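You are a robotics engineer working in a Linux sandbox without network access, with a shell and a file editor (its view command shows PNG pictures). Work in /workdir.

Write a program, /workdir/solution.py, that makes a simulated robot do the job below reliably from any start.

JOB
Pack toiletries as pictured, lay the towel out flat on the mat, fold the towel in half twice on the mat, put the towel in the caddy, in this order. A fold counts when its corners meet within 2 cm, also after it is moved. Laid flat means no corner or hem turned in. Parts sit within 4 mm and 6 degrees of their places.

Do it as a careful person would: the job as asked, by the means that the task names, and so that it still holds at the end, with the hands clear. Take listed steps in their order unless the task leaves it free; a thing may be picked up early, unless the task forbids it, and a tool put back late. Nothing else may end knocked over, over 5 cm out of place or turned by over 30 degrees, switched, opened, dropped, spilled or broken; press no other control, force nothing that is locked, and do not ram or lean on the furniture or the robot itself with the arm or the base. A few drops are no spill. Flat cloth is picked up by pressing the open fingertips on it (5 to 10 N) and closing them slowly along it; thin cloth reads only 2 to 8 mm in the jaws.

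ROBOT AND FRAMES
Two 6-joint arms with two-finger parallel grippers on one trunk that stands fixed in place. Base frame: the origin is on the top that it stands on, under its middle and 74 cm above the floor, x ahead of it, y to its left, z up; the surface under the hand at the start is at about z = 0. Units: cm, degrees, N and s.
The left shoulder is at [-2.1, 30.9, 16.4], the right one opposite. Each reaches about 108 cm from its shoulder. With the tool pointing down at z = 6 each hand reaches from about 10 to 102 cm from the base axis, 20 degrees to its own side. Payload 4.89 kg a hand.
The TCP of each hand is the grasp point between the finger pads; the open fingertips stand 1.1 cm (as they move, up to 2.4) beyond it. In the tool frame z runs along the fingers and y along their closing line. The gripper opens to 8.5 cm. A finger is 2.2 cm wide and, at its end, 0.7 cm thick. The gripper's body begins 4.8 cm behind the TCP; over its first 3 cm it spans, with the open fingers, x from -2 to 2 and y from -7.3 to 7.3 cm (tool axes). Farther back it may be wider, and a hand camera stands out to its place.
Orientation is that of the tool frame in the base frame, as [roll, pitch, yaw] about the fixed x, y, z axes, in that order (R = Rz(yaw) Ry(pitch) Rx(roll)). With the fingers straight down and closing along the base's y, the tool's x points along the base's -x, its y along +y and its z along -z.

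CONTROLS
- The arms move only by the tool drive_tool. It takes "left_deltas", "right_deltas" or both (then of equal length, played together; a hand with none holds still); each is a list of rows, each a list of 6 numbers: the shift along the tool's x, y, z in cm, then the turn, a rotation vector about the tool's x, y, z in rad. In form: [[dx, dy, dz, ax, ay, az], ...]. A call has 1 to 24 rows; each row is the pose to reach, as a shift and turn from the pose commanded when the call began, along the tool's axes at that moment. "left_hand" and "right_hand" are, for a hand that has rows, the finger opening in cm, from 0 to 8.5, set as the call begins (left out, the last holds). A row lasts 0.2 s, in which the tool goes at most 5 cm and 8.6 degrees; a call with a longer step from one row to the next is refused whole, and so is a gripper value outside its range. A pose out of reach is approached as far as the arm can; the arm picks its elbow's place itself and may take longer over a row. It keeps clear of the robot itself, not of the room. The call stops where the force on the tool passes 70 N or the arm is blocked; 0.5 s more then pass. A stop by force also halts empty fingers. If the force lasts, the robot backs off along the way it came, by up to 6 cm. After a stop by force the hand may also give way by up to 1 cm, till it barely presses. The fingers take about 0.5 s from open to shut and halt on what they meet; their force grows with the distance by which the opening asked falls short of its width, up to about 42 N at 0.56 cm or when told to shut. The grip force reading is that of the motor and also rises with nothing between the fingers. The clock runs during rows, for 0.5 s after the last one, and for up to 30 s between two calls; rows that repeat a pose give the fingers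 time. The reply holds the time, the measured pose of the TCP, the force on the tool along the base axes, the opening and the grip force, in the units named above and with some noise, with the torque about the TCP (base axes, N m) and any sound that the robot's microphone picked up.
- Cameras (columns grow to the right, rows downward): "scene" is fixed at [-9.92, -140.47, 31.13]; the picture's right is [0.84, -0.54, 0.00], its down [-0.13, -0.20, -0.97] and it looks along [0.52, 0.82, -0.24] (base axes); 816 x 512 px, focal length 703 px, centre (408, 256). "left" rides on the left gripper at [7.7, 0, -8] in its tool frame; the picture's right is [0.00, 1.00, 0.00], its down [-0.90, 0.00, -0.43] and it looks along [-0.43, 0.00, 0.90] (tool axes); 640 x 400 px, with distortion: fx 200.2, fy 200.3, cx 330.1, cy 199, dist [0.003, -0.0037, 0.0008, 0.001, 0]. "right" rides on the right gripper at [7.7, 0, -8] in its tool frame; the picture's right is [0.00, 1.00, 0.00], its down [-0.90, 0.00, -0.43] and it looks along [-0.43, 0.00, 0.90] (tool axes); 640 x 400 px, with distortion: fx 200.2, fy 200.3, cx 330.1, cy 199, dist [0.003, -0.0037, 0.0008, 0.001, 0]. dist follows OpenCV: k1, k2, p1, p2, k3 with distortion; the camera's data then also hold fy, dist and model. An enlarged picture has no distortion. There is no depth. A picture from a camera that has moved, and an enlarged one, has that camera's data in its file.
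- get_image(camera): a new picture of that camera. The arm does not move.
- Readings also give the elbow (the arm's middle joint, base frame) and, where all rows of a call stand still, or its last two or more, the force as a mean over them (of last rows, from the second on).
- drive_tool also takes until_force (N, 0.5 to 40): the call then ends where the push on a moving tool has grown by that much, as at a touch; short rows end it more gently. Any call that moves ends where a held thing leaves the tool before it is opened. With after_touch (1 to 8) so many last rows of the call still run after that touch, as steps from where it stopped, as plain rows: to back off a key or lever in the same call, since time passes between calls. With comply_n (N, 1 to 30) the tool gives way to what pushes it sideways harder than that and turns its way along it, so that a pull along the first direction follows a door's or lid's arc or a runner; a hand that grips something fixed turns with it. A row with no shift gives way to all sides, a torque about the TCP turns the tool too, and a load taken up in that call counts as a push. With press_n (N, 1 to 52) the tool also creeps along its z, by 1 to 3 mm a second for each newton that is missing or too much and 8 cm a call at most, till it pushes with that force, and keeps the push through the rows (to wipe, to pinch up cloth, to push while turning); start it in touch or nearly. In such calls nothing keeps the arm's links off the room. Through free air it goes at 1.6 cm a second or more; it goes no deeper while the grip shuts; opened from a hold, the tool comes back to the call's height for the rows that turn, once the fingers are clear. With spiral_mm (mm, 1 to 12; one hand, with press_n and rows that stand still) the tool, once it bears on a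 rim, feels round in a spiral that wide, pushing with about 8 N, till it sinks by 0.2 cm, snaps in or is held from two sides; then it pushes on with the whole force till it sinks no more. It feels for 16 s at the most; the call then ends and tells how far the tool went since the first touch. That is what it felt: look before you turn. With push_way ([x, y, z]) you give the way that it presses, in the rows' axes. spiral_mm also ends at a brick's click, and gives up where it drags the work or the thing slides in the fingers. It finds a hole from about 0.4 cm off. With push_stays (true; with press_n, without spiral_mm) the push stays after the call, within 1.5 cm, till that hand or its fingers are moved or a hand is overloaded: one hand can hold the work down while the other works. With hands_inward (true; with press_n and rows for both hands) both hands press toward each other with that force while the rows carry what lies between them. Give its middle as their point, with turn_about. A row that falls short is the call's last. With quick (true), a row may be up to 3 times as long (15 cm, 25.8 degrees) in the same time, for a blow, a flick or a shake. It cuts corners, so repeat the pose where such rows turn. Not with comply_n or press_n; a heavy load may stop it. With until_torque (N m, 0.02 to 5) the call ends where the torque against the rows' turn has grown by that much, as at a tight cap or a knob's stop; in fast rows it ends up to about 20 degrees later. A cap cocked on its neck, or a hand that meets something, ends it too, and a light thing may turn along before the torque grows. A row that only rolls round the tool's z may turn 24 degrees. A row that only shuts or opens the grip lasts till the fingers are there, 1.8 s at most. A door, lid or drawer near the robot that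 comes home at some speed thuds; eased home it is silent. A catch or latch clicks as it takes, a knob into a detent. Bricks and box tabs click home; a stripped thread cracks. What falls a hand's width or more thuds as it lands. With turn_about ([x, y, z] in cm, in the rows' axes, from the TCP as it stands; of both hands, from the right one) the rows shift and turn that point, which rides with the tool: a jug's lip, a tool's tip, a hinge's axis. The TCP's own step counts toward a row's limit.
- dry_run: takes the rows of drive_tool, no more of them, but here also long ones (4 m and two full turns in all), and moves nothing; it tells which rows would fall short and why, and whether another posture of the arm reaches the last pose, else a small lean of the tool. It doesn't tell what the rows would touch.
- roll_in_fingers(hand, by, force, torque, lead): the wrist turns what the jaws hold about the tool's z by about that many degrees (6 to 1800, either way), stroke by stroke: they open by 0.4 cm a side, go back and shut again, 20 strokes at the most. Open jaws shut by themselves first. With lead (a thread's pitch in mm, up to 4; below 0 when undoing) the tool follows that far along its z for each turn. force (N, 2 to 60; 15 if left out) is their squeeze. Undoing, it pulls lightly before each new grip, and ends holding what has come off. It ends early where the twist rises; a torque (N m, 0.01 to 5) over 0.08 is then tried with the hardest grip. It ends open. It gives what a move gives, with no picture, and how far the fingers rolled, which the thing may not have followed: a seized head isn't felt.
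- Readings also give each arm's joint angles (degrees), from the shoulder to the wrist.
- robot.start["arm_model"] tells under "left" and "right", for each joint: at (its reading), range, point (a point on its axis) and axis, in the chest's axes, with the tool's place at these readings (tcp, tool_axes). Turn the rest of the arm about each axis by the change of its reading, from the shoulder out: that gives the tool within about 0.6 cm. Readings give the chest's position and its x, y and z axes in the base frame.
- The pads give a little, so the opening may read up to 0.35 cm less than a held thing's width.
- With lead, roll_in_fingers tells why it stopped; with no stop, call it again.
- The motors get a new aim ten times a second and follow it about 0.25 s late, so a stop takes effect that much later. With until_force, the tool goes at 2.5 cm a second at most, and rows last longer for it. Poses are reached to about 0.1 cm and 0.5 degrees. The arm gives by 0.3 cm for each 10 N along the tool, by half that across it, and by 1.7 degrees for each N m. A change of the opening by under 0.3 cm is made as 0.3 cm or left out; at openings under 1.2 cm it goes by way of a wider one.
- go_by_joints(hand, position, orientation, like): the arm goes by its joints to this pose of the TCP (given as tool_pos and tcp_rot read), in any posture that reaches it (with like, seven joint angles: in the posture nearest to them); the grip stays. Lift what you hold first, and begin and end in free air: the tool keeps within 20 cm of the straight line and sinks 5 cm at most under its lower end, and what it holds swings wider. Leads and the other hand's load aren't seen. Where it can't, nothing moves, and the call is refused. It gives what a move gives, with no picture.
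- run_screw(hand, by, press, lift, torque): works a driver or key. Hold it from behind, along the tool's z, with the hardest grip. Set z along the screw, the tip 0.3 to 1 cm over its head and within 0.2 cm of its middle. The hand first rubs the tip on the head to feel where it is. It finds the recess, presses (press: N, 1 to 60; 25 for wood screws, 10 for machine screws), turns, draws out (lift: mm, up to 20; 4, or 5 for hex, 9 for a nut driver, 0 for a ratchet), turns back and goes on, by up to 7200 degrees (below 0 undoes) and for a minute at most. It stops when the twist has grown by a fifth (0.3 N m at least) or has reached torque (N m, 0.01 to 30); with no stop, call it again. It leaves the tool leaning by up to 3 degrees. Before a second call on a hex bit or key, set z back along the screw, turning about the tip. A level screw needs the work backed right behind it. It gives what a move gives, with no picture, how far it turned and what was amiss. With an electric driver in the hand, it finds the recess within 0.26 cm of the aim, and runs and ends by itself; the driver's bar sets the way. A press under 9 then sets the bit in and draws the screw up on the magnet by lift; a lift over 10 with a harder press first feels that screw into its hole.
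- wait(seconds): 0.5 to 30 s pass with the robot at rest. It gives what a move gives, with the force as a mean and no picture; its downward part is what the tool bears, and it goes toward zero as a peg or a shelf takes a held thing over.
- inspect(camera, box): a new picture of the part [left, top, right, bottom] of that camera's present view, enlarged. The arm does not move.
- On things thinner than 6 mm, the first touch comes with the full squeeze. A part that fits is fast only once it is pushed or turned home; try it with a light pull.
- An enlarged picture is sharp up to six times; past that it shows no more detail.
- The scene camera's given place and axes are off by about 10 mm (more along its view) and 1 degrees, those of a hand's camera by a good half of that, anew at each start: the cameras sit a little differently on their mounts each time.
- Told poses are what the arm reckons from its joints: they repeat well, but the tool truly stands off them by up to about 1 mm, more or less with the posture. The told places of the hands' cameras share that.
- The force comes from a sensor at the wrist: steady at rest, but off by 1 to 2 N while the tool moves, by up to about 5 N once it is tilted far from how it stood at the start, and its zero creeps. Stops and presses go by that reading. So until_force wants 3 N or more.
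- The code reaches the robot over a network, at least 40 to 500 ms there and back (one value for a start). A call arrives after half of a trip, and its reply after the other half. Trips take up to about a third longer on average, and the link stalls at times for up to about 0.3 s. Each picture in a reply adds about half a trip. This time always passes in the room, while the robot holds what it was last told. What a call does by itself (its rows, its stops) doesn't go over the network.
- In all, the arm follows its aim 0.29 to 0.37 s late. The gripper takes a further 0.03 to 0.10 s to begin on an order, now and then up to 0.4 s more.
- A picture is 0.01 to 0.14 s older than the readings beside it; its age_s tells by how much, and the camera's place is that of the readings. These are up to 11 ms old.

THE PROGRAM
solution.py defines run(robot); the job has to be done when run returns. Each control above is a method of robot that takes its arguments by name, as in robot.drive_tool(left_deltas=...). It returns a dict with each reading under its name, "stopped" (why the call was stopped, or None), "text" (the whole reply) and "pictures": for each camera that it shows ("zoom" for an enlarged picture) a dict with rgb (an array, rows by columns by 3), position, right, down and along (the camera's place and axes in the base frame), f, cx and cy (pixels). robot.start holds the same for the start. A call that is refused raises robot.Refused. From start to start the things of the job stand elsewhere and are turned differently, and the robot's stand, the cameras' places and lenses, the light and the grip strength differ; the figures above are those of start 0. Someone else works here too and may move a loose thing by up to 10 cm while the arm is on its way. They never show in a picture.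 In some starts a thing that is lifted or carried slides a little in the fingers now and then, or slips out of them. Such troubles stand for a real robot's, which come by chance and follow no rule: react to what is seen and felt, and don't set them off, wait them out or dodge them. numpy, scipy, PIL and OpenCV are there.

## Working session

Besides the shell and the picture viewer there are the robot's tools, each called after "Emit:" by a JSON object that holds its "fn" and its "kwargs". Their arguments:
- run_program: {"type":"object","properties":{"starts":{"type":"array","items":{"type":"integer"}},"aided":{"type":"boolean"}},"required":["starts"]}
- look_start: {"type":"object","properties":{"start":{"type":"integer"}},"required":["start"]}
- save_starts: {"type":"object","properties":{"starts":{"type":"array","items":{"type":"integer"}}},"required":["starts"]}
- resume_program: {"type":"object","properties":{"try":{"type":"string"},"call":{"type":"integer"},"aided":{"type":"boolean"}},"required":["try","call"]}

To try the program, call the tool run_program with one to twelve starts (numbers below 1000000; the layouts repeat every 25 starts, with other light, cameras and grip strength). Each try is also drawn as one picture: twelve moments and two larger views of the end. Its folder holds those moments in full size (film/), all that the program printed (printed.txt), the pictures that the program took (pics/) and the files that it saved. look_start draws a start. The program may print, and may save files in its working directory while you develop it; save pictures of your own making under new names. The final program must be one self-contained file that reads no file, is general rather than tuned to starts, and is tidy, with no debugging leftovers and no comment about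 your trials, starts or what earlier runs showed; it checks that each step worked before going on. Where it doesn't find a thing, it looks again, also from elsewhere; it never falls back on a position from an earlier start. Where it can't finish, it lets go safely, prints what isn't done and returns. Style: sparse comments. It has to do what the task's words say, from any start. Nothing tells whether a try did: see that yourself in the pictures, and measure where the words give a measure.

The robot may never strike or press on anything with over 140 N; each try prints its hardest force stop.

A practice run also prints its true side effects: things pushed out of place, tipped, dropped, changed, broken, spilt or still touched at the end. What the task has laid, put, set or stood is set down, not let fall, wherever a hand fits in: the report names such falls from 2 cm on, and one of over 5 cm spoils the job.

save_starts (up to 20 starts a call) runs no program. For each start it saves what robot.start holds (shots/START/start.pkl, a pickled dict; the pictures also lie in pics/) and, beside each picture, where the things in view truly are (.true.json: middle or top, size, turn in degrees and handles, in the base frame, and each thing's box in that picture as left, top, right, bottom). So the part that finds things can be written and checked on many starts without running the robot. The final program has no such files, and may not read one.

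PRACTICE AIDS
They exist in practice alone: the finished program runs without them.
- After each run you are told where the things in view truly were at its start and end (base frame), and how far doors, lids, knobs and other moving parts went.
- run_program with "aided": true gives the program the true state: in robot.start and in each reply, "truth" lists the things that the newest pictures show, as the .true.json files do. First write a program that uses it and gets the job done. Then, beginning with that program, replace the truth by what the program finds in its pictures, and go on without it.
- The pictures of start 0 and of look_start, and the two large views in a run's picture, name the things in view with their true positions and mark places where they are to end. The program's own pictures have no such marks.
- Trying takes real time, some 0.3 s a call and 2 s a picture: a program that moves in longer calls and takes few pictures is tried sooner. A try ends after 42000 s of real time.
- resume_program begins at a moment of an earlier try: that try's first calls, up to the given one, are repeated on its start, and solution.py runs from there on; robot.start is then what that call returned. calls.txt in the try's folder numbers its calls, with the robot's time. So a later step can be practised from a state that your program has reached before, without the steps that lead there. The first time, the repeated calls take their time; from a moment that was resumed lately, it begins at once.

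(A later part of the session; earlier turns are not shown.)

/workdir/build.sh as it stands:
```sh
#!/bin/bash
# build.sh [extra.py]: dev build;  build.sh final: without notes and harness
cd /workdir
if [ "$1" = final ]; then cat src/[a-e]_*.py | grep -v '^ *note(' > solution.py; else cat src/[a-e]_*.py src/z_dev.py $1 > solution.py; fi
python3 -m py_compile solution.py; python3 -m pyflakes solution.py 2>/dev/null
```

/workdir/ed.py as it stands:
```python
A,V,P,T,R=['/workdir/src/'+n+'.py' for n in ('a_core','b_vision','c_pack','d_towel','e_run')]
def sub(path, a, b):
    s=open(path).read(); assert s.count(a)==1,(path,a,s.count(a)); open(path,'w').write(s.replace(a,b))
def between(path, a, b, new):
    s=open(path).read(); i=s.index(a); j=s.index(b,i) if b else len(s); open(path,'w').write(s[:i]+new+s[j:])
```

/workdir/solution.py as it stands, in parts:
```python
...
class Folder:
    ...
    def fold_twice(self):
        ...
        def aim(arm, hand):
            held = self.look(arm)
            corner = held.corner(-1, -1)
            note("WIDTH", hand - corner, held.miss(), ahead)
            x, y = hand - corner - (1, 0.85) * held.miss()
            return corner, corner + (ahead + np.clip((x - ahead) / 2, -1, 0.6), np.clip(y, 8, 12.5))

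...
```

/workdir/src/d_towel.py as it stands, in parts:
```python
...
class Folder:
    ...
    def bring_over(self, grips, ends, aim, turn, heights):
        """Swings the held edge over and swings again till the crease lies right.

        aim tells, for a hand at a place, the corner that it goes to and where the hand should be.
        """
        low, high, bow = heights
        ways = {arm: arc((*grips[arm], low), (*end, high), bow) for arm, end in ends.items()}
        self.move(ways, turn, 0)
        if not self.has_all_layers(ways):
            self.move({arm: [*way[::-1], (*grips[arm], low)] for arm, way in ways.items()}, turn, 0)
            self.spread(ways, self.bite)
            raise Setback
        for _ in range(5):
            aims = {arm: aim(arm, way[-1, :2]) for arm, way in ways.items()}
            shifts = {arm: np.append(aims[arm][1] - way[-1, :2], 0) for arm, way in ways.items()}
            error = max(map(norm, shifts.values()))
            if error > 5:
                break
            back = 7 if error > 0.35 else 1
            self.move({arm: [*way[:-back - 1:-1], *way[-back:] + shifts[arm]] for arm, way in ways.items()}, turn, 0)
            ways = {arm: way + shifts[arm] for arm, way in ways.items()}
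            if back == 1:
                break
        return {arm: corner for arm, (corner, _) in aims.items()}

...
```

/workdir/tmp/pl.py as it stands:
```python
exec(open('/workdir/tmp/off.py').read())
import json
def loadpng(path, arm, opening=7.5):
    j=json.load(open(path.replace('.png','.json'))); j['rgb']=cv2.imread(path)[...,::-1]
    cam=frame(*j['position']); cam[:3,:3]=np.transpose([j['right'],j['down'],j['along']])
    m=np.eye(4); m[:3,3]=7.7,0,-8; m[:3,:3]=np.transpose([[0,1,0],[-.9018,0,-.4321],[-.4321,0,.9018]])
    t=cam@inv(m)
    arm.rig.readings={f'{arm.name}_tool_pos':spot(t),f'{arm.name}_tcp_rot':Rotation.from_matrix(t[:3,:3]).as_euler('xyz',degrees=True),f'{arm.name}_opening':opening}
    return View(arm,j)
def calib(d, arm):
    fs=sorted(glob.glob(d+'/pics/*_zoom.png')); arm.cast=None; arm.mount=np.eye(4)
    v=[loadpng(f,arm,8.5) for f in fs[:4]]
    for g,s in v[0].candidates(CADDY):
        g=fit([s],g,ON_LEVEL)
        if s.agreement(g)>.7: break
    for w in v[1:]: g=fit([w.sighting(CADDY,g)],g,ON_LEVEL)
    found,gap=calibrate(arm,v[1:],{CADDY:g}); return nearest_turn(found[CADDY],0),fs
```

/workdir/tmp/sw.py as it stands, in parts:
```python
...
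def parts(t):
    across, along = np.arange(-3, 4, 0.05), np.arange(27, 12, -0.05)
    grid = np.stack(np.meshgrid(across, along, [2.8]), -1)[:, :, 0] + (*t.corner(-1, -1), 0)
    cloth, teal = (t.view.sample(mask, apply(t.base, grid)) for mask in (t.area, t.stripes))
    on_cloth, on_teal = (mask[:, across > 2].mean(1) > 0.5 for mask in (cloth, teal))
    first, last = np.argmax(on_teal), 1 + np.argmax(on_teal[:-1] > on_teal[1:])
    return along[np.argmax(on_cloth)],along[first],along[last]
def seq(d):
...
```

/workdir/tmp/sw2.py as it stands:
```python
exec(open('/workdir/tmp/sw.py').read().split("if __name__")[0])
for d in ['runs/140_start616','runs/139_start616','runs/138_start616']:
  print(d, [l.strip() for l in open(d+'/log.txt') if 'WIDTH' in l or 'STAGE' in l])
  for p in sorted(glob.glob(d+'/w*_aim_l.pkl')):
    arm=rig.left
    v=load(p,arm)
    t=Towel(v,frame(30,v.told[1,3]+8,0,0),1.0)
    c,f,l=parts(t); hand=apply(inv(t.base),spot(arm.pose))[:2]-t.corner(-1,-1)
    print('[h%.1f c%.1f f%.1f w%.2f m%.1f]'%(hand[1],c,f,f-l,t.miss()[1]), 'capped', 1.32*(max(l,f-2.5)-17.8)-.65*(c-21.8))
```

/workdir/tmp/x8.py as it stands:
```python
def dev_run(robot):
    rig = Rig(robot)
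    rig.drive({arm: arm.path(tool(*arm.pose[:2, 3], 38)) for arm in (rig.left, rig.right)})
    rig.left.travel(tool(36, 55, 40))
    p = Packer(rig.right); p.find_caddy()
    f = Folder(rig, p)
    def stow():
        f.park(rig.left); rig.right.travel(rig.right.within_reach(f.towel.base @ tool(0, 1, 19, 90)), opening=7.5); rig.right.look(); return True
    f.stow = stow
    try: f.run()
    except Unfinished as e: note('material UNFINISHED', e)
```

```bash
cd /workdir && sed -n '/^def dev_run/,$p' runs/140_start616/solution.py; sed -n 314,358p runs/148_start718/log.txt | cut -c1-220; sed -n 160,176p runs/148_start718/calls.txt | cut -c1-120
```

```text
def dev_run(robot):
    rig = Rig(robot); f = Folder(rig, Packer(rig.right)); f.near, f.far = arm, _ = rig.left, rig.right
    f.mat = frame(38.5, 17)
    ws = sorted(glob.glob('/workdir/runs/137_start616/w*_l.pkl'))
    arm.mount = pickle.load(open(ws[-1], 'rb'))['mount']
    arm.cast = colour_cast(np.log(cv2.GaussianBlur(pickle.load(open(ws[0], 'rb'))['pic']['rgb'].astype(np.float32), (0, 0), .8) + 6))
    d = pickle.load(open([w for w in ws if 'overview' in w][0], 'rb')); now = rig.readings; rig.readings = d['st']
    f.towel = t = Towel(View(arm, d['pic']), f.mat).centred(); rig.readings = now
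    g = apply(inv(t.base), spot(arm.pose))
    f.approach = f.pinch = lambda *a: None; f.look_closely = lambda *a: (0, g[1] + 4.2)
    f.fold_twice(); del f.approach
    t = f.overview(); note('STAGE twice', t.ends, REL('end', t.base))
w162_overview_l
  # jog 0.00
  # sides [13.46 13.86] [44.96 43.84] None [-1.95 -0.14  0.    0.11]
  # STAGE once
163 approach l t=313.4 p=[36.92, 35.38, 7.74] r=[-179.8, 0.0, -180.0] F=[0.0, 0.8, -0.4] o=6.01 g=0.1 {'left_hand': 6.0}  
w164_look_closely_l
  # closely [-6.75 22.81] [-0.04  0.06]
165 touch l t=314.8 p=[36.26, 35.54, 3.93] r=[-179.8, 0.0, -180.0] F=[-0.3, 0.9, -0.7] o=6.01 g=0.0 {'left_hand': 6.0}  
166 touch l t=316.5 p=[36.31, 35.58, 2.72] r=[-179.7, 0.0, -180.0] F=[0.4, 1.4, 2.0] o=6.05 g=0.2 {'until_force': 3.5} STOP row 6 (left hand): touch 
167 pinch l t=319.7 p=[36.37, 35.58, 3.2] r=[-179.8, 0.3, 179.7] F=[0.7, -0.4, 7.8] o=0.97 g=26.7 {'press_n': 7, 'left_hand': 0.0}  
      = towel [[30.1, 36.7, 0.5], [29.7, -1.3, 0.5], [29.4, -2.1, 1.3], [31.8, 39.5, 0.6]] 3.4 0.48
168 lift l t=320.8 p=[36.28, 35.63, 3.52] r=[-179.9, 0.0, 179.8] F=[0.2, 0.5, -0.4] o=0.97 g=26.0   
      = towel [[30.0, 36.6, 0.4], [29.7, -1.3, 0.5], [29.4, -2.0, 1.3], [31.7, 39.4, 0.8]] 3.7 0.48
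169 bring_over l t=325.7 p=[36.55, 7.07, 7.44] r=[179.9, -0.1, -179.9] F=[0.2, 0.2, -0.6] o=0.97 g=25.1   
      = towel [[30.2, 7.5, 3.6], [29.7, -1.3, 0.5], [29.4, -2.1, 1.3], [30.9, 9.7, 5.0]] 7.4 0.26
w170_aim_l
  # WIDTH [6.92 9.54] [ 0.34 -2.85] 6.66
171 bring_over l t=329.5 p=[36.09, 9.55, 7.48] r=[179.9, -0.1, -179.9] F=[0.2, 0.4, 0.1] o=0.92 g=25.7   
      = towel [[29.8, 9.9, 3.7], [29.7, -1.3, 0.5], [29.4, -2.1, 1.3], [30.5, 12.2, 4.9]] 7.4 0.27
w172_aim_l
  # WIDTH [ 6.59 12.08] [ 0.42 -1.13] 6.66
173 bring_over l t=333.3 p=[35.93, 9.96, 7.55] r=[-179.8, 0.2, -180.0] F=[0.0, 0.9, -1.1] o=0.92 g=26.0   
      = towel [[29.7, 10.3, 3.7], [29.7, -1.3, 0.5], [29.4, -2.1, 1.3], [30.3, 12.6, 4.9]] 7.5 0.27
w174_aim_l
  # WIDTH [ 6.4 12.5] [ 0.28 -0.99] 6.66
175 bring_over l t=334.7 p=[35.94, 9.96, 7.55] r=[179.8, 0.0, 179.9] F=[-0.1, 1.1, -1.1] o=0.92 g=25.9   
176 let_go l t=336.2 p=[35.92, 10.06, 7.55] r=[179.8, 0.0, 179.9] F=[0.2, 0.5, -1.0] o=4.84 g=0.1 {'left_hand': 4.8, 'right_hand': 4.8}  
176 let_go r t=336.2 p=[40.05, -45.09, 27.82] r=[179.9, -0.1, 180.0] F=[0.2, 0.5, 0.2] o=4.88 g=0.0 {'left_hand': 4.8, 'right_hand': 4.8}  
      = towel [[30.0, 12.2, 2.9], [29.7, -1.3, 0.5], [29.4, -2.1, 1.3], [29.2, 10.8, 3.8]] 4.7 0.27
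177 lift l t=337.5 p=[35.88, 10.0, 11.49] r=[179.8, 0.0, 179.9] F=[-0.3, -0.1, -1.6] o=4.84 g=0.0   
177 lift r t=337.5 p=[40.04, -45.07, 31.86] r=[179.9, -0.1, 180.0] F=[0.0, 0.0, -0.3] o=4.88 g=0.0   
178 rake l t=340.8 p=[36.17, 16.2, 10.32] r=[179.9, 0.3, 90.3] F=[0.2, 0.1, -0.5] o=2.55 g=0.1 {'left_hand': 2.5}  
179 rake l t=346.3 p=[36.21, 0.47, 6.18] r=[-179.8, -0.2, 89.9] F=[0.3, 0.7, -0.6] o=2.55 g=0.0 {'left_hand': 2.5}  
      = towel [[30.9, -2.0, 3.3], [29.7, -1.3, 0.4], [29.4, -2.1, 1.0], [30.8, -3.3, 1.3]] 4.4 0.27
180 rake l t=348.1 p=[36.24, 0.43, 10.27] r=[-179.8, -0.2, 89.9] F=[-0.5, 1.1, -1.0] o=2.55 g=0.1   
      = towel [[30.7, -2.3, 2.1], [29.7, -1.3, 0.4], [29.4, -2.1, 1.0], [30.8, -3.3, 1.3]] 3.4 0.27
181 park r t=349.8 p=[40.0, -44.99, 27.98] r=[179.9, 0.0, 180.0] F=[-0.1, 0.2, 0.4] o=4.88 g=0.0   
182 overview l t=354.1 p=[41.63, 21.12, 27.9] r=[180.0, 0.3, 180.0] F=[-0.3, 0.3, -0.5] o=8.51 g=0.1 {'left_hand': 8.5}  
w183_overview_l
  # jog 0.00
  # sides [13.95 13.1 ] [21.56 21.34] None [-1.97 -9.21  0.    4.49]
  # STAGE twice 0.10 14.46
184 park l t=358.2 p=[36.01, 67.07, 32.05] r=[180.0, 0.0, 179.9] F=[-0.3, 0.6, -1.0] o=8.51 g=0.0   
185 stow r t=362.7 p=[36.55, 8.85, 18.83] r=[180.0, -0.3, -85.6] F=[0.0, -0.3, 0.4] o=7.57 g=0.1 {'right_hand': 7.5}  
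w186_stow_r
160 307.2 s drive_tool
161 310.1 s drive_tool
162 310.2 s inspect
163 313.4 s drive_tool
164 313.4 s inspect
165 314.8 s drive_tool
166 316.5 s drive_tool
167 319.7 s drive_tool
168 320.8 s drive_tool
169 325.7 s drive_tool
170 325.8 s inspect
171 329.5 s drive_tool
172 329.6 s inspect
173 333.3 s drive_tool
174 333.4 s inspect
175 334.7 s drive_tool
176 336.2 s drive_tool
```

```bash
cd /workdir && cat > tmp/e.py <<'EOF'
from ed import *
sub(T,"""        first, last = np.argmax(on_teal), 1 + np.argmax(on_teal[:-1] > on_teal[1:])
""","""        first = np.argmax(on_teal)
        last = first + np.argmin([*on_teal[first:first + 50], False])
""")
sub(T,"np.clip(y, 8, 12.5)","np.clip(y, 8, 13.7)")
EOF
PYTHONPATH=. python3 tmp/e.py
sed -n '/^def dev_run/,$p' runs/140_start616/solution.py | sed 's/137_start616/148_start718/; s/if .overview. in w\]\[0\]/if "162_overview" in w][0]/' > tmp/x20.py; cat tmp/x20.py; ./build.sh tmp/x20.py; python3 tmp/sw.py 148 | head -4; python3 tmp/sw2.py
```

```text
def dev_run(robot):
    rig = Rig(robot); f = Folder(rig, Packer(rig.right)); f.near, f.far = arm, _ = rig.left, rig.right
    f.mat = frame(38.5, 17)
    ws = sorted(glob.glob('/workdir/runs/148_start718/w*_l.pkl'))
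    arm.mount = pickle.load(open(ws[-1], 'rb'))['mount']
    arm.cast = colour_cast(np.log(cv2.GaussianBlur(pickle.load(open(ws[0], 'rb'))['pic']['rgb'].astype(np.float32), (0, 0), .8) + 6))
    d = pickle.load(open([w for w in ws if "162_overview" in w][0], 'rb')); now = rig.readings; rig.readings = d['st']
    f.towel = t = Towel(View(arm, d['pic']), f.mat).centred(); rig.readings = now
    g = apply(inv(t.base), spot(arm.pose))
    f.approach = f.pinch = lambda *a: None; f.look_closely = lambda *a: (0, g[1] + 4.2)
    f.fold_twice(); del f.approach
    t = f.overview(); note('STAGE twice', t.ends, REL('end', t.base))
148_714 [h9.9 c22.0 f20.8 w2.30 m0.8] [h9.3 c21.8 f20.2 w2.35 m0.1]
148_715 [h10.4 c21.5 f19.6 w2.30 m-0.4] [h10.8 c21.6 f20.0 w2.30 m-0.0]
148_716 [h10.1 c21.6 f19.6 w2.40 m-0.7] [h10.8 c21.9 f20.1 w2.35 m-0.1]
148_717 [h10.2 c21.5 f19.6 w2.30 m-0.4]
runs/140_start616 ['# WIDTH [7.01 9.69] [ 1.18 -2.58] 6.88', '# WIDTH [ 6.08 11.93] [ 0.71 -4.06] 6.88', '# WIDTH [ 5.84 12.56] [ 0.52 -3.46] 6.88', '# STAGE twice [13.89 14.18]']
[h9.7 c20.8 f17.6 w2.30 m-2.6] capped -2.584000000000162
[h11.9 c21.6 f19.4 w4.75 m-1.1] capped -1.0905000000000937
[h12.6 c21.9 f19.9 w4.65 m-0.6] capped -0.625500000000087
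runs/139_start616 []
runs/138_start616 []
```

Emit:
{"fn": "resume_program", "kwargs": {"try": "148_start718", "call": 168, "aided": true}}

```text
start 718: the program crashed; ended at 321 s after 0 calls; force stops 0; side effects: striped towel is still touched; picture: runs/149_start718/film.png
truly, at the start (base frame, cm): caddy middle [35.5, -42.8, 1.6], turned -89.0 degrees; soap dish middle [31.5, -18.5, 1.3], turned -90.0 degrees; pink soap middle [40.0, -18.5, 1.6], turned -85.0 degrees; travel shampoo middle [46.0, -26.6, 5.1], turned 0.0 degrees; soap dish lid middle [48.3, -18.5, 1.5], turned -90.0 degrees; shampoo cap middle [35.0, -26.6, 1.3], turned 90.0 degrees; towel middle [40.7, 28.3, 0.4], its own corners [[27.9, 51.5, 0.3], [26.2, 7.5, 0.4], [53.8, 5.9, 0.4], [54.6, 49.0, 1.9]], 100% lying open; mat top [38.5, 17.0, 0.2], turned -90.0 degrees; caddy top [30.8, -42.9, 0.4], turned -89.0 degrees; caddy leaflet middle [64.5, -32.4, 13.3], turned -90.0 degrees; white toiletry tray middle [40.0, -21.0, 0.6], turned -90.0 degrees
truly, at the end (base frame, cm): caddy middle [35.5, -42.9, 1.6], turned -89.0 degrees; soap dish middle [48.2, -38.9, 1.3], turned -89.0 degrees; pink soap middle [48.1, -38.9, 2.0], turned -90.0 degrees; travel shampoo middle [48.4, -48.5, 5.1], turned -89.0 degrees; soap dish lid middle [48.2, -38.9, 2.6], turned -89.0 degrees; shampoo cap middle [48.4, -48.5, 9.5], turned 98.0 degrees; towel middle [35.9, 19.5, 0.9], its own corners [[30.0, 36.6, 0.4], [29.7, -1.3, 0.5], [29.4, -2.0, 1.3], [31.7, 39.4, 0.8]], 48% lying open; mat top [38.5, 17.0, 0.2], turned -90.0 degrees; caddy top [30.8, -42.9, 0.4], turned -89.0 degrees; mosquito trap middle [47.0, 54.5, 6.8], turned -90.0 degrees; yellow lead middle [22.5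, 60.3, 0.2]; green lead middle [32.0, 63.8, 0.2]; emergency lantern middle [47.3, 66.4, 7.5], turned -90.0 degrees; caddy leaflet middle [64.5, -32.4, 13.3], turned -90.0 degrees; white toiletry tray middle [40.0, -21.0, 0.6], turned -90.0 degrees; green small plug middle [34.2, 78.5, 0.5], turned 0.0 degrees
Traceback (most recent call last):
  File "solution.py", line 1516, in run
    try: (globals().get('dev_run') or _plain_run)(SPY)
         ~~~~~~~~~~~~~~~~~~~~~~~~~~~~~~~~~~~~~~~~^^^^^
  File "solution.py", line 1532, in dev_run
    ws = sorted(glob.glob('/workdir/runs/148_start718/w*_l.pkl'))
                ^^^^
NameError: name 'glob' is not defined. Did you forget to import 'glob'?
```

```bash
cd /workdir && sed -i '1i import glob' tmp/x20.py && ./build.sh tmp/x20.py
```

```text
(no output)
```

Emit:
{"fn": "resume_program", "kwargs": {"try": "148_start718", "call": 168, "aided": true}}

```text
start 718: the program ran to its end; ended at 358 s after 17 calls; force stops 0; side effects: none; picture: runs/150_start718/film.png
truly, at the start (base frame, cm): caddy middle [35.5, -42.8, 1.6], turned -89.0 degrees; soap dish middle [31.5, -18.5, 1.3], turned -90.0 degrees; pink soap middle [40.0, -18.5, 1.6], turned -85.0 degrees; travel shampoo middle [46.0, -26.6, 5.1], turned 0.0 degrees; soap dish lid middle [48.3, -18.5, 1.5], turned -90.0 degrees; shampoo cap middle [35.0, -26.6, 1.3], turned 90.0 degrees; towel middle [40.7, 28.3, 0.4], its own corners [[27.9, 51.5, 0.3], [26.2, 7.5, 0.4], [53.8, 5.9, 0.4], [54.6, 49.0, 1.9]], 100% lying open; mat top [38.5, 17.0, 0.2], turned -90.0 degrees; caddy top [30.8, -42.9, 0.4], turned -89.0 degrees; caddy leaflet middle [64.5, -32.4, 13.3], turned -90.0 degrees; white toiletry tray middle [40.0, -21.0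, 0.6], turned -90.0 degrees
truly, at the end (base frame, cm): caddy middle [35.5, -42.9, 1.6], turned -89.0 degrees; soap dish middle [48.2, -38.9, 1.3], turned -89.0 degrees; travel shampoo middle [48.4, -48.5, 5.1], turned -89.0 degrees; soap dish lid middle [48.2, -38.9, 2.6], turned -89.0 degrees; shampoo cap middle [48.4, -48.5, 9.5], turned 98.0 degrees; towel middle [36.0, 8.4, 1.4], its own corners [[30.0, -2.0, 2.2], [29.7, -1.3, 0.4], [29.4, -2.1, 1.0], [30.8, -3.2, 1.4]], 27% lying open; mat top [38.5, 17.0, 0.2], turned -90.0 degrees; caddy top [30.8, -42.9, 0.4], turned -89.0 degrees; caddy leaflet middle [64.5, -32.4, 13.3], turned -90.0 degrees; white toiletry tray middle [40.0, -21.0, 0.6], turned -90.0 degrees; mosquito trap middle [47.0, 54.5, 6.8], turned -90.0 degrees
```

```bash
cd /workdir && grep "#" runs/150_start718/log.txt
```

```text
  # WIDTH [6.9  9.55] [ 0.34 -2.79] 6.66
  # WIDTH [ 6.57 12.01] [ 0.42 -1.06] 6.66
  # WIDTH [ 6.44 12.87] [ 0.22 -0.99] 6.66
  # WIDTH [ 6.36 13.85] [ 0.11 -0.83] 6.66
  # REL end (0.3 -0.7)(-0.3 -0.8)(1.0 -1.9) =2.2 c1 [-7.2 -9.4  0.4] z0 2.2 top 3.5
  # STAGE twice [13.07 14.01] 
```

```bash
cd /workdir && sed -i 's/back = 7 if error > 0.35 else 1/back = 11 if error > 0.35 else 1/' src/d_towel.py && ./build.sh tmp/x20.py
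```

```text
(no output)
```

Emit:
{"fn": "resume_program", "kwargs": {"try": "148_start718", "call": 168, "aided": true}}

```text
start 718: the program ran to its end; ended at 352 s after 13 calls; force stops 0; side effects: none; picture: runs/151_start718/film.png
truly, at the start (base frame, cm): caddy middle [35.5, -42.8, 1.6], turned -89.0 degrees; soap dish middle [31.5, -18.5, 1.3], turned -90.0 degrees; pink soap middle [40.0, -18.5, 1.6], turned -85.0 degrees; travel shampoo middle [46.0, -26.6, 5.1], turned 0.0 degrees; soap dish lid middle [48.3, -18.5, 1.5], turned -90.0 degrees; shampoo cap middle [35.0, -26.6, 1.3], turned 90.0 degrees; towel middle [40.7, 28.3, 0.4], its own corners [[27.9, 51.5, 0.3], [26.2, 7.5, 0.4], [53.8, 5.9, 0.4], [54.6, 49.0, 1.9]], 100% lying open; mat top [38.5, 17.0, 0.2], turned -90.0 degrees; caddy top [30.8, -42.9, 0.4], turned -89.0 degrees; caddy leaflet middle [64.5, -32.4, 13.3], turned -90.0 degrees; white toiletry tray middle [40.0, -21.0, 0.6], turned -90.0 degrees
truly, at the end (base frame, cm): caddy middle [35.5, -42.9, 1.6], turned -89.0 degrees; soap dish middle [48.2, -38.9, 1.3], turned -89.0 degrees; travel shampoo middle [48.4, -48.5, 5.1], turned -89.0 degrees; soap dish lid middle [48.2, -38.9, 2.6], turned -89.0 degrees; shampoo cap middle [48.4, -48.5, 9.5], turned 98.0 degrees; towel middle [35.9, 8.8, 1.4], its own corners [[29.9, -1.5, 2.2], [29.7, -1.3, 0.4], [29.4, -2.1, 1.0], [29.9, -2.1, 1.6]], 27% lying open; mat top [38.5, 17.0, 0.2], turned -90.0 degrees; caddy top [30.8, -42.9, 0.4], turned -89.0 degrees; caddy leaflet middle [64.5, -32.4, 13.3], turned -90.0 degrees; white toiletry tray middle [40.0, -21.0, 0.6], turned -90.0 degrees; mosquito trap middle [47.0, 54.5, 6.8], turned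 -90.0 degrees
```

```bash
cd /workdir && grep "#" runs/151_start718/log.txt
```

```text
  # WIDTH [6.9  9.55] [ 0.34 -2.79] 6.66
  # WIDTH [ 6.6  12.03] [ 0.26 -0.16] 6.66
  # REL end (0.2 -0.2)(-0.3 -0.8)(0.2 -0.8) =0.9 c1 [-7.  -9.4  0.4] z0 2.2 top 3.4
  # STAGE twice [13.91 13.56] 
```

```bash
cd /workdir && ./build.sh tmp/x8.py
```

```text
(no output)
```

Emit:
{"fn": "run_program", "kwargs": {"starts": [309,311,324,59,705,708,710,712,729,766,718,616], "aided": true}}

```text
start 309: the program ran to its end; ended at 260 s after 108 calls; force stops 0; side effects: none; picture: runs/152_start309/film.png
truly, at the start (base frame, cm): caddy middle [33.4, -92.8, 1.6], turned -93.0 degrees; soap dish middle [28.5, -68.5, 1.3], turned -91.0 degrees; pink soap middle [37.0, -68.7, 1.6], turned -86.0 degrees; travel shampoo middle [42.8, -76.9, 5.1], turned -1.0 degrees; soap dish lid middle [45.3, -68.9, 1.5], turned -91.0 degrees; shampoo cap middle [31.8, -76.7, 1.3], turned 89.0 degrees; towel middle [42.1, -21.4, 0.4], its own corners [[27.9, 1.2, 0.3], [28.6, -43.0, 0.4], [56.2, -43.2, 0.4], [54.9, 0.8, 0.8]], 100% lying open; mat top [38.5, -33.0, 0.2], turned -90.0 degrees; caddy top [28.7, -92.5, 0.4], turned -93.0 degrees; mosquito trap middle [46.7, 4.7, 6.8], turned -93.0 degrees; emergency lantern middle [47.3, 16.4, 7.5], turned -90.0 degrees; green lead middle [32.0, 13.8, 0.2]; white toiletry tray middle [37.0, -71.2, 0.6], turned -91.0 degrees; wifi router middle [48.1, 27.8, 7.3], turned -90.0 degrees; yellow lead middle [22.5, 10.3, 0.2]
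truly, at the end (base frame, cm): caddy middle [33.4, -92.8, 1.6], turned -93.0 degrees; soap dish middle [28.5, -68.5, 1.3], turned -91.0 degrees; pink soap middle [37.0, -68.7, 1.6], turned -86.0 degrees; travel shampoo middle [42.8, -76.9, 5.1], turned -1.0 degrees; soap dish lid middle [45.3, -68.9, 1.5], turned -91.0 degrees; shampoo cap middle [31.8, -76.7, 1.3], turned 89.0 degrees; towel middle [36.1, -41.1, 1.4], its own corners [[29.7, -50.8, 2.3], [30.0, -51.4, 0.4], [29.8, -51.6, 1.0], [30.2, -52.1, 1.5]], 27% lying open; mat top [38.5, -33.0, 0.2], turned -90.0 degrees; caddy top [28.7, -92.5, 0.4], turned -93.0 degrees; charging chart middle [63.9, 39.0, 18.7], turned -90.0 degrees; wifi router middle [48.1, 27.8, 7.3], turned -90.0 degrees; green small plug middle [34.2, 28.5, 0.5], turned 0.0 degrees; green wide plug middle [29.8, 28.7, 0.5], turned 0.0 degrees; white toiletry tray middle [37.0, -71.2, 0.6], turned -91.0 degrees; yellow small plug middle [24.7, 24.2, 0.6], turned 0.0 degrees; emergency lantern middle [47.3, 16.4, 7.5], turned -90.0 degrees

start 311: the program ran to its end; ended at 189 s after 81 calls; force stops 0; side effects: none; picture: runs/152_start311/film.png
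truly, at the start (base frame, cm): caddy middle [36.2, -42.0, 1.6], turned -91.0 degrees; soap dish middle [31.5, -18.5, 1.3], turned -90.0 degrees; pink soap middle [40.0, -18.5, 1.6], turned -85.0 degrees; travel shampoo middle [46.0, -26.6, 5.1], turned 0.0 degrees; soap dish lid middle [48.3, -18.5, 1.5], turned -90.0 degrees; shampoo cap middle [35.0, -26.6, 1.3], turned 90.0 degrees; towel middle [39.2, 30.2, 0.4], its own corners [[28.8, 53.8, 0.6], [22.9, 10.6, 0.4], [50.3, 6.9, 0.4], [54.8, 50.3, 0.9]], 100% lying open; mat top [38.5, 17.0, 0.2], turned -90.0 degrees; caddy top [31.5, -41.9, 0.4], turned -91.0 degrees; caddy leaflet middle [64.6, -32.0, 13.3], turned -90.0 degrees; white toiletry tray middle [40.0, -21.0, 0.6], turned -90.0 degrees
truly, at the end (base frame, cm): caddy middle [36.2, -42.0, 1.6], turned -91.0 degrees; soap dish middle [31.5, -18.5, 1.3], turned -90.0 degrees; pink soap middle [40.0, -18.5, 1.6], turned -85.0 degrees; travel shampoo middle [46.0, -26.6, 5.1], turned 0.0 degrees; soap dish lid middle [48.3, -18.5, 1.5], turned -90.0 degrees; shampoo cap middle [35.0, -26.6, 1.3], turned 90.0 degrees; towel middle [35.4, 8.8, 1.4], its own corners [[29.9, -1.5, 2.2], [29.6, -1.5, 0.4], [29.8, -2.1, 1.0], [29.9, -2.8, 1.5]], 27% lying open; mat top [38.5, 17.0, 0.2], turned -90.0 degrees; caddy top [31.5, -41.9, 0.4], turned -91.0 degrees; mosquito trap middle [47.0, 54.7, 6.8], turned -89.0 degrees; green lead middle [32.0, 63.8, 0.2]; yellow lead middle [22.5, 60.3, 0.2]; white toiletry tray middle [40.0, -21.0, 0.6], turned -90.0 degrees; charging chart middle [63.9, 89.0, 18.7], turned -90.0 degrees

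start 324: the program ran to its end; ended at 186 s after 76 calls; force stops 0; side effects: none; picture: runs/152_start324/film.png
truly, at the start (base frame, cm): caddy middle [34.4, -61.9, 1.6], turned -93.0 degrees; soap dish middle [29.7, -38.5, 1.3], turned -90.0 degrees; pink soap middle [38.2, -38.5, 1.6], turned -85.0 degrees; travel shampoo middle [44.3, -46.5, 5.1], turned 0.0 degrees; soap dish lid middle [46.5, -38.4, 1.5], turned -90.0 degrees; shampoo cap middle [33.3, -46.6, 1.3], turned 90.0 degrees; towel middle [37.8, 11.1, 0.5], its own corners [[23.9, 33.9, 0.9], [24.3, -10.3, 0.4], [51.9, -10.5, 0.4], [49.6, 30.0, 0.4]], 100% lying open; mat top [38.5, -3.0, 0.2], turned -90.0 degrees; caddy top [29.7, -61.7, 0.4], turned -93.0 degrees; white toiletry tray middle [38.2, -41.0, 0.6], turned -90.0 degrees
truly, at the end (base frame, cm): caddy middle [34.4, -61.9, 1.6], turned -93.0 degrees; soap dish middle [29.7, -38.5, 1.3], turned -90.0 degrees; pink soap middle [38.2, -38.5, 1.6], turned -85.0 degrees; travel shampoo middle [44.3, -46.5, 5.1], turned 0.0 degrees; soap dish lid middle [46.5, -38.4, 1.5], turned -90.0 degrees; shampoo cap middle [33.3, -46.6, 1.3], turned 90.0 degrees; towel middle [35.9, -10.5, 1.4], its own corners [[29.7, -20.3, 2.2], [29.9, -21.0, 0.4], [29.7, -21.7, 1.0], [30.3, -21.7, 1.6]], 28% lying open; mat top [38.5, -3.0, 0.2], turned -90.0 degrees; caddy top [29.7, -61.7, 0.4], turned -93.0 degrees; emergency lantern middle [47.3, 46.4, 7.5], turned -90.0 degrees; mosquito trap middle [46.8, 34.4, 6.8], turned -88.0 degrees; green lead middle [32.0, 43.8, 0.2]; yellow small plug middle [24.7, 54.2, 0.6], turned 0.0 degrees; yellow lead middle [22.5, 40.3, 0.2]; yellow wide plug middle [20.3, 54.2, 0.5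], turned 0.0 degrees; white toiletry tray middle [38.2, -41.0, 0.6], turned -90.0 degrees

start 59: the program ran to its end; ended at 241 s after 97 calls; force stops 0; side effects: none; picture: runs/152_start59/film.png
truly, at the start (base frame, cm): caddy middle [33.4, -92.8, 1.6], turned -93.0 degrees; soap dish middle [28.5, -68.5, 1.3], turned -91.0 degrees; pink soap middle [37.0, -68.7, 1.6], turned -86.0 degrees; travel shampoo middle [42.8, -76.9, 5.1], turned -1.0 degrees; soap dish lid middle [45.3, -68.9, 1.5], turned -91.0 degrees; shampoo cap middle [31.8, -76.7, 1.3], turned 89.0 degrees; towel middle [42.1, -21.4, 0.4], its own corners [[27.9, 1.2, 0.3], [28.6, -43.0, 0.4], [56.2, -43.2, 0.4], [54.9, 0.8, 0.8]], 100% lying open; mat top [38.5, -33.0, 0.2], turned -90.0 degrees; caddy top [28.7, -92.5, 0.4], turned -93.0 degrees; mosquito trap middle [46.7, 4.7, 6.8], turned -93.0 degrees; emergency lantern middle [47.3, 16.4, 7.5], turned -90.0 degrees; green lead middle [32.0, 13.8, 0.2]; wifi router middle [48.1, 27.8, 7.3], turned -90.0 degrees; white toiletry tray middle [37.0, -71.2, 0.6], turned -91.0 degrees; yellow lead middle [22.5, 10.3, 0.2]; green small plug middle [34.2, 28.5, 0.5], turned 0.0 degrees
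truly, at the end (base frame, cm): caddy middle [33.4, -92.8, 1.6], turned -93.0 degrees; soap dish middle [28.5, -68.5, 1.3], turned -91.0 degrees; pink soap middle [37.0, -68.7, 1.6], turned -86.0 degrees; travel shampoo middle [42.8, -76.9, 5.1], turned -1.0 degrees; soap dish lid middle [45.3, -68.9, 1.5], turned -91.0 degrees; shampoo cap middle [31.8, -76.7, 1.3], turned 89.0 degrees; towel middle [36.0, -40.3, 1.4], its own corners [[30.3, -50.8, 2.2], [30.6, -50.9, 0.4], [30.4, -51.4, 1.0], [30.5, -51.7, 1.6]], 27% lying open; mat top [38.5, -33.0, 0.2], turned -90.0 degrees; caddy top [28.7, -92.5, 0.4], turned -93.0 degrees; charging chart middle [63.9, 39.0, 18.7], turned -90.0 degrees; battery pack middle [47.1, 61.2, 6.9], turned -90.0 degrees; wifi router middle [48.1, 27.8, 7.3], turned -90.0 degrees; green small plug middle [34.2, 28.5, 0.5], turned 0.0 degrees; green wide plug middle [29.8, 28.7, 0.5], turned 0.0 degrees; white toiletry tray middle [37.0, -71.2, 0.6], turned -91.0 degrees; yellow small plug middle [24.7, 24.2, 0.6], turned 0.0 degrees

start 705: the program ran to its end; ended at 181 s after 78 calls; force stops 0; side effects: none; picture: runs/152_start705/film.png
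truly, at the start (base frame, cm): caddy middle [36.5, -41.8, 1.6], turned -90.0 degrees; soap dish middle [31.5, -18.5, 1.3], turned -90.0 degrees; pink soap middle [40.0, -18.5, 1.6], turned -85.0 degrees; travel shampoo middle [46.0, -26.6, 5.1], turned 0.0 degrees; soap dish lid middle [48.3, -18.5, 1.5], turned -90.0 degrees; shampoo cap middle [35.0, -26.6, 1.3], turned 90.0 degrees; towel middle [32.9, 29.8, 0.4], its own corners [[20.5, 53.7, 0.5], [17.4, 9.7, 0.5], [44.8, 6.7, 0.4], [47.3, 49.9, 0.4]], 100% lying open; mat top [38.5, 17.0, 0.2], turned -90.0 degrees; caddy top [31.8, -41.8, 0.4], turned -90.0 degrees; caddy leaflet middle [64.7, -31.9, 13.3], turned -90.0 degrees; white toiletry tray middle [40.0, -21.0, 0.6], turned -90.0 degrees; mosquito trap middle [47.0, 54.5, 6.8], turned -90.0 degrees
truly, at the end (base frame, cm): caddy middle [36.5, -41.8, 1.6], turned -90.0 degrees; soap dish middle [31.5, -18.5, 1.3], turned -90.0 degrees; pink soap middle [40.0, -18.5, 1.6], turned -85.0 degrees; travel shampoo middle [46.0, -26.6, 5.1], turned 0.0 degrees; soap dish lid middle [48.3, -18.5, 1.5], turned -90.0 degrees; towel middle [36.0, 8.8, 1.4], its own corners [[29.9, -1.3, 2.2], [30.1, -1.4, 0.4], [29.7, -2.1, 1.0], [29.8, -2.1, 1.6]], 27% lying open; mat top [38.5, 17.0, 0.2], turned -90.0 degrees; emergency lantern middle [47.3, 66.4, 7.5], turned -90.0 degrees; mosquito trap middle [47.0, 54.5, 6.8], turned -90.0 degrees; green lead middle [32.0, 63.8, 0.2]; yellow lead middle [22.5, 60.3, 0.2]; white toiletry tray middle [40.0, -21.0, 0.6], turned -90.0 degrees; charging chart middle [63.8, 89.0, 18.7], turned -90.0 degrees

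start 708: the program ran to its end; ended at 195 s after 78 calls; force stops 0; side effects: none; picture: runs/152_start708/film.png
truly, at the start (base frame, cm): caddy middle [31.1, -61.9, 1.6], turned -94.0 degrees; soap dish middle [31.5, -38.5, 1.3], turned -90.0 degrees; pink soap middle [40.0, -38.5, 1.6], turned -85.0 degrees; travel shampoo middle [46.0, -46.6, 5.1], turned 0.0 degrees; soap dish lid middle [48.3, -38.5, 1.5], turned -90.0 degrees; shampoo cap middle [35.0, -46.6, 1.3], turned 90.0 degrees; towel middle [37.8, 10.8, 0.5], its own corners [[23.0, 33.2, 1.0], [25.0, -10.7, 0.4], [52.3, -10.6, 0.4], [48.9, 29.9, 1.5]], 99% lying open; mat top [38.5, -3.0, 0.2], turned -90.0 degrees; caddy top [26.4, -61.5, 0.4], turned -94.0 degrees; white toiletry tray middle [40.0, -41.0, 0.6], turned -90.0 degrees
truly, at the end (base frame, cm): caddy middle [31.1, -61.9, 1.6], turned -94.0 degrees; soap dish middle [31.5, -38.5, 1.3], turned -90.0 degrees; pink soap middle [40.0, -38.5, 1.6], turned -85.0 degrees; travel shampoo middle [46.0, -46.6, 5.1], turned 0.0 degrees; soap dish lid middle [48.3, -38.5, 1.5], turned -90.0 degrees; shampoo cap middle [35.0, -46.6, 1.3], turned 90.0 degrees; towel middle [35.8, -10.7, 1.4], its own corners [[29.2, -20.6, 2.1], [30.0, -21.1, 0.4], [29.3, -21.3, 1.0], [29.7, -21.7, 1.5]], 28% lying open; mat top [38.5, -3.0, 0.2], turned -90.0 degrees; caddy top [26.4, -61.5, 0.4], turned -94.0 degrees; emergency lantern middle [47.3, 46.4, 7.5], turned -90.0 degrees; mosquito trap middle [47.0, 34.5, 6.8], turned -90.0 degrees; green lead middle [32.0, 43.8, 0.2]; yellow lead middle [22.5, 40.3, 0.2]; white toiletry tray middle [40.0, -41.0, 0.6], turned -90.0 degrees; charging chart middle [63.8, 69.0, 18.7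], turned -90.0 degrees

start 710: the program ran to its end; ended at 188 s after 79 calls; force stops 0; side effects: none; picture: runs/152_start710/film.png
truly, at the start (base frame, cm): caddy middle [33.9, -93.4, 1.6], turned -89.0 degrees; soap dish middle [32.1, -69.2, 1.3], turned -90.0 degrees; pink soap middle [40.6, -69.3, 1.6], turned -85.0 degrees; travel shampoo middle [46.6, -77.4, 5.1], turned 0.0 degrees; soap dish lid middle [48.9, -69.3, 1.5], turned -90.0 degrees; shampoo cap middle [35.6, -77.4, 1.3], turned 90.0 degrees; towel middle [31.8, -20.9, 0.4], its own corners [[19.0, 2.7, 0.6], [16.7, -41.3, 0.4], [44.2, -43.8, 0.4], [46.3, -0.2, 0.3]], 100% lying open; mat top [38.5, -33.0, 0.2], turned -90.0 degrees; caddy top [29.2, -93.5, 0.4], turned -89.0 degrees; mosquito trap middle [47.0, 4.5, 6.8], turned -90.0 degrees; emergency lantern middle [47.3, 16.4, 7.5], turned -90.0 degrees; green lead middle [32.0, 13.8, 0.2]; white toiletry tray middle [40.6, -71.8, 0.6], turned -90.0 degrees; wifi router middle [48.1, 27.8, 7.3], turned -90.0 degrees; yellow lead middle [22.5, 10.3, 0.2]; green small plug middle [34.2, 28.5, 0.5], turned 0.0 degrees
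truly, at the end (base frame, cm): caddy middle [33.9, -93.4, 1.6], turned -89.0 degrees; soap dish middle [32.1, -69.2, 1.3], turned -90.0 degrees; pink soap middle [40.6, -69.3, 1.6], turned -85.0 degrees; travel shampoo middle [46.6, -77.4, 5.1], turned 0.0 degrees; soap dish lid middle [48.9, -69.3, 1.5], turned -90.0 degrees; shampoo cap middle [35.6, -77.4, 1.3], turned 90.0 degrees; towel middle [35.3, -41.2, 1.4], its own corners [[30.2, -51.1, 2.2], [29.1, -51.4, 0.4], [28.9, -52.1, 1.0], [27.9, -51.8, 1.8]], 28% lying open; mat top [38.5, -33.0, 0.2], turned -90.0 degrees; caddy top [29.2, -93.5, 0.4], turned -89.0 degrees; charging chart middle [63.9, 39.0, 18.7], turned -90.0 degrees; battery pack middle [47.1, 61.2, 6.9], turned -90.0 degrees; wifi router middle [48.1, 27.8, 7.3], turned -90.0 degrees; green small plug middle [34.2, 28.5, 0.5], turned 0.0 degrees; green wide plug middle [29.8, 28.7, 0.5], turned 0.0 degrees; white toiletry tray middle [40.6, -71.8, 0.6], turned -90.0 degrees; yellow small plug middle [24.7, 24.2, 0.6], turned 0.0 degrees

start 712: the program ran to its end; ended at 186 s after 81 calls; force stops 0; side effects: none; picture: runs/152_start712/film.png
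truly, at the start (base frame, cm): caddy middle [36.4, -41.8, 1.6], turned -88.0 degrees; soap dish middle [30.2, -18.6, 1.3], turned -90.0 degrees; pink soap middle [38.7, -18.6, 1.6], turned -85.0 degrees; travel shampoo middle [44.7, -26.7, 5.1], turned 0.0 degrees; soap dish lid middle [47.0, -18.6, 1.5], turned -90.0 degrees; shampoo cap middle [33.7, -26.7, 1.3], turned 90.0 degrees; towel middle [33.6, 30.9, 0.4], its own corners [[20.7, 54.5, 0.3], [18.6, 10.4, 0.4], [46.0, 8.0, 0.4], [47.7, 51.7, 0.2]], 100% lying open; mat top [38.5, 17.0, 0.2], turned -90.0 degrees; caddy top [31.7, -42.0, 0.4], turned -88.0 degrees; caddy leaflet middle [64.6, -32.0, 13.3], turned -90.0 degrees; white toiletry tray middle [38.7, -21.1, 0.6], turned -90.0 degrees
truly, at the end (base frame, cm): caddy middle [36.4, -41.8, 1.6], turned -88.0 degrees; soap dish middle [30.2, -18.6, 1.3], turned -90.0 degrees; pink soap middle [38.7, -18.6, 1.6], turned -85.0 degrees; travel shampoo middle [44.7, -26.7, 5.1], turned 0.0 degrees; soap dish lid middle [47.0, -18.6, 1.5], turned -90.0 degrees; shampoo cap middle [33.7, -26.7, 1.3], turned 90.0 degrees; towel middle [36.1, 8.4, 1.3], its own corners [[29.9, -1.5, 2.3], [29.9, -1.7, 0.4], [29.8, -2.4, 1.0], [30.1, -2.7, 1.5]], 28% lying open; mat top [38.5, 17.0, 0.2], turned -90.0 degrees; emergency lantern middle [47.3, 66.4, 7.5], turned -90.0 degrees; mosquito trap middle [46.2, 55.3, 6.8], turned -93.0 degrees; green lead middle [32.0, 63.8, 0.2]; yellow lead middle [22.5, 60.3, 0.2]; white toiletry tray middle [38.7, -21.1, 0.6], turned -90.0 degrees; charging chart middle [63.9, 89.0, 18.7], turned -90.0 degrees

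start 729: the program ran to its end; ended at 179 s after 78 calls; force stops 0; side effects: none; picture: runs/152_start729/film.png
truly, at the start (base frame, cm): caddy middle [35.3, -51.2, 1.6], turned -92.0 degrees; soap dish middle [31.5, -28.5, 1.3], turned -90.0 degrees; pink soap middle [40.0, -28.5, 1.6], turned -85.0 degrees; travel shampoo middle [46.0, -36.6, 5.1], turned 0.0 degrees; soap dish lid middle [48.3, -28.5, 1.5], turned -90.0 degrees; shampoo cap middle [35.0, -36.6, 1.3], turned 90.0 degrees; towel middle [33.2, 20.2, 0.4], its own corners [[20.4, 43.8, 0.5], [18.2, -0.3, 0.4], [45.7, -2.5, 0.4], [47.0, 40.6, 0.1]], 100% lying open; mat top [38.5, 7.0, 0.2], turned -90.0 degrees; caddy top [30.6, -51.0, 0.4], turned -92.0 degrees; caddy leaflet middle [64.6, -42.0, 13.3], turned -90.0 degrees; white toiletry tray middle [40.0, -31.0, 0.6], turned -90.0 degrees
truly, at the end (base frame, cm): caddy middle [35.3, -51.2, 1.6], turned -92.0 degrees; soap dish middle [31.5, -28.5, 1.3], turned -90.0 degrees; pink soap middle [40.0, -28.5, 1.6], turned -85.0 degrees; travel shampoo middle [46.0, -36.6, 5.1], turned 0.0 degrees; soap dish lid middle [48.3, -28.5, 1.5], turned -90.0 degrees; shampoo cap middle [35.0, -36.6, 1.3], turned 90.0 degrees; towel middle [36.4, -1.7, 1.4], its own corners [[30.6, -11.9, 2.2], [30.1, -11.6, 0.4], [30.1, -12.3, 1.1], [30.7, -13.3, 1.6]], 27% lying open; mat top [38.5, 7.0, 0.2], turned -90.0 degrees; emergency lantern middle [47.3, 56.4, 7.5], turned -90.0 degrees; wifi router middle [48.1, 67.8, 7.3], turned -90.0 degrees; mosquito trap middle [46.8, 44.5, 6.8], turned -91.0 degrees; green lead middle [32.0, 53.8, 0.2]; white toiletry tray middle [40.0, -31.0, 0.6], turned -90.0 degrees; yellow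 lead middle [22.5, 50.3, 0.2]; charging chart middle [63.8, 79.0, 18.7], turned -90.0 degrees

start 766: the program ran to its end; ended at 179 s after 79 calls; force stops 0; side effects: none; picture: runs/152_start766/film.png
truly, at the start (base frame, cm): caddy middle [36.0, -41.6, 1.6], turned -90.0 degrees; soap dish middle [31.5, -18.5, 1.3], turned -90.0 degrees; pink soap middle [40.0, -18.5, 1.6], turned -85.0 degrees; travel shampoo middle [46.0, -26.6, 5.1], turned 0.0 degrees; soap dish lid middle [48.3, -18.5, 1.5], turned -90.0 degrees; shampoo cap middle [35.0, -26.6, 1.3], turned 90.0 degrees; towel middle [38.4, 29.2, 0.4], its own corners [[26.7, 53.2, 0.3], [22.6, 9.3, 0.4], [50.0, 5.8, 0.4], [53.2, 49.7, 0.9]], 100% lying open; mat top [38.5, 17.0, 0.2], turned -90.0 degrees; caddy top [31.3, -41.6, 0.4], turned -90.0 degrees; caddy leaflet middle [64.6, -32.0, 13.3], turned -90.0 degrees; white toiletry tray middle [40.0, -21.0, 0.6], turned -90.0 degrees
truly, at the end (base frame, cm): caddy middle [36.0, -41.6, 1.6], turned -90.0 degrees; soap dish middle [31.5, -18.5, 1.3], turned -90.0 degrees; pink soap middle [40.0, -18.5, 1.6], turned -85.0 degrees; travel shampoo middle [46.0, -26.6, 5.1], turned 0.0 degrees; soap dish lid middle [48.3, -18.5, 1.5], turned -90.0 degrees; shampoo cap middle [35.0, -26.6, 1.3], turned 90.0 degrees; towel middle [36.0, 8.9, 1.4], its own corners [[29.7, -1.0, 2.2], [29.7, -1.1, 0.4], [29.6, -1.6, 1.0], [29.9, -2.0, 1.5]], 27% lying open; mat top [38.5, 17.0, 0.2], turned -90.0 degrees; caddy top [31.3, -41.6, 0.4], turned -90.0 degrees; emergency lantern middle [47.3, 66.4, 7.5], turned -90.0 degrees; mosquito trap middle [47.0, 54.5, 6.8], turned -90.0 degrees; wifi router middle [48.1, 77.8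, 7.3], turned -90.0 degrees; green lead middle [32.0, 63.8, 0.2]; green small plug middle [34.2, 78.5, 0.5], turned 0.0 degrees; yellow lead middle [22.5, 60.3, 0.2]; yellow wide plug middle [20.3, 74.2, 0.5], turned 0.0 degrees

start 718: the program ran to its end; ended at 189 s after 84 calls; force stops 0; side effects: none; picture: runs/152_start718/film.png
truly, at the start (base frame, cm): caddy middle [35.5, -42.8, 1.6], turned -89.0 degrees; soap dish middle [31.5, -18.5, 1.3], turned -90.0 degrees; pink soap middle [40.0, -18.5, 1.6], turned -85.0 degrees; travel shampoo middle [46.0, -26.6, 5.1], turned 0.0 degrees; soap dish lid middle [48.3, -18.5, 1.5], turned -90.0 degrees; shampoo cap middle [35.0, -26.6, 1.3], turned 90.0 degrees; towel middle [40.7, 28.3, 0.4], its own corners [[27.9, 51.5, 0.3], [26.2, 7.5, 0.4], [53.8, 5.9, 0.4], [54.6, 49.0, 1.9]], 100% lying open; mat top [38.5, 17.0, 0.2], turned -90.0 degrees; caddy top [30.8, -42.9, 0.4], turned -89.0 degrees; caddy leaflet middle [64.5, -32.4, 13.3], turned -90.0 degrees; white toiletry tray middle [40.0, -21.0, 0.6], turned -90.0 degrees
truly, at the end (base frame, cm): caddy middle [35.5, -42.8, 1.6], turned -89.0 degrees; soap dish middle [31.5, -18.5, 1.3], turned -90.0 degrees; pink soap middle [40.0, -18.5, 1.6], turned -85.0 degrees; travel shampoo middle [46.0, -26.6, 5.1], turned 0.0 degrees; soap dish lid middle [48.3, -18.5, 1.5], turned -90.0 degrees; shampoo cap middle [35.0, -26.6, 1.3], turned 90.0 degrees; towel middle [35.9, 8.6, 1.4], its own corners [[29.6, -1.4, 2.1], [29.8, -1.6, 0.4], [29.5, -2.1, 1.1], [30.3, -2.4, 1.5]], 27% lying open; mat top [38.5, 17.0, 0.2], turned -90.0 degrees; emergency lantern middle [47.3, 66.4, 7.5], turned -90.0 degrees; wifi router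 middle [48.1, 77.8, 7.3], turned -90.0 degrees; mosquito trap middle [47.0, 54.5, 6.8], turned -90.0 degrees; green lead middle [32.0, 63.8, 0.2]; green small plug middle [34.2, 78.5, 0.5], turned 0.0 degrees; yellow lead middle [22.5, 60.3, 0.2]; white toiletry tray middle [40.0, -21.0, 0.6], turned -90.0 degrees; charging chart middle [63.8, 89.0, 18.7], turned -90.0 degrees

start 616: the program ran to its end; ended at 181 s after 81 calls; force stops 0; side effects: none; picture: runs/152_start616/film.png
truly, at the start (base frame, cm): caddy middle [36.0, -41.6, 1.6], turned -90.0 degrees; soap dish middle [31.5, -18.5, 1.3], turned -90.0 degrees; pink soap middle [40.0, -18.5, 1.6], turned -85.0 degrees; travel shampoo middle [46.0, -26.6, 5.1], turned 0.0 degrees; soap dish lid middle [48.3, -18.5, 1.5], turned -90.0 degrees; shampoo cap middle [35.0, -26.6, 1.3], turned 90.0 degrees; towel middle [38.4, 29.2, 0.4], its own corners [[26.7, 53.2, 0.3], [22.6, 9.3, 0.4], [50.0, 5.8, 0.4], [53.2, 49.7, 0.9]], 100% lying open; mat top [38.5, 17.0, 0.2], turned -90.0 degrees; caddy top [31.3, -41.6, 0.4], turned -90.0 degrees; caddy leaflet middle [64.6, -32.0, 13.3], turned -90.0 degrees; white toiletry tray middle [40.0, -21.0, 0.6], turned -90.0 degrees
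truly, at the end (base frame, cm): caddy middle [36.0, -41.6, 1.6], turned -90.0 degrees; soap dish middle [31.5, -18.5, 1.3], turned -90.0 degrees; pink soap middle [40.0, -18.5, 1.6], turned -85.0 degrees; travel shampoo middle [46.0, -26.6, 5.1], turned 0.0 degrees; soap dish lid middle [48.3, -18.5, 1.5], turned -90.0 degrees; shampoo cap middle [35.0, -26.6, 1.3], turned 90.0 degrees; towel middle [36.0, 8.7, 1.4], its own corners [[30.1, -1.4, 2.2], [30.0, -1.5, 0.4], [29.8, -2.1, 1.2], [30.1, -2.3, 1.7]], 27% lying open; mat top [38.5, 17.0, 0.2], turned -90.0 degrees; caddy top [31.3, -41.6, 0.4], turned -90.0 degrees; emergency lantern middle [47.3, 66.4, 7.5], turned -90.0 degrees; mosquito trap middle [47.0, 54.5, 6.8], turned -90.0 degrees; green lead middle [32.0, 63.8, 0.2]; green small plug middle [34.2, 78.5, 0.5], turned 0.0 degrees; white toiletry tray middle [40.0, -21.0, 0.6], turned -90.0 degrees; charging chart middle [63.8, 89.0, 18.7], turned -90.0 degrees
```

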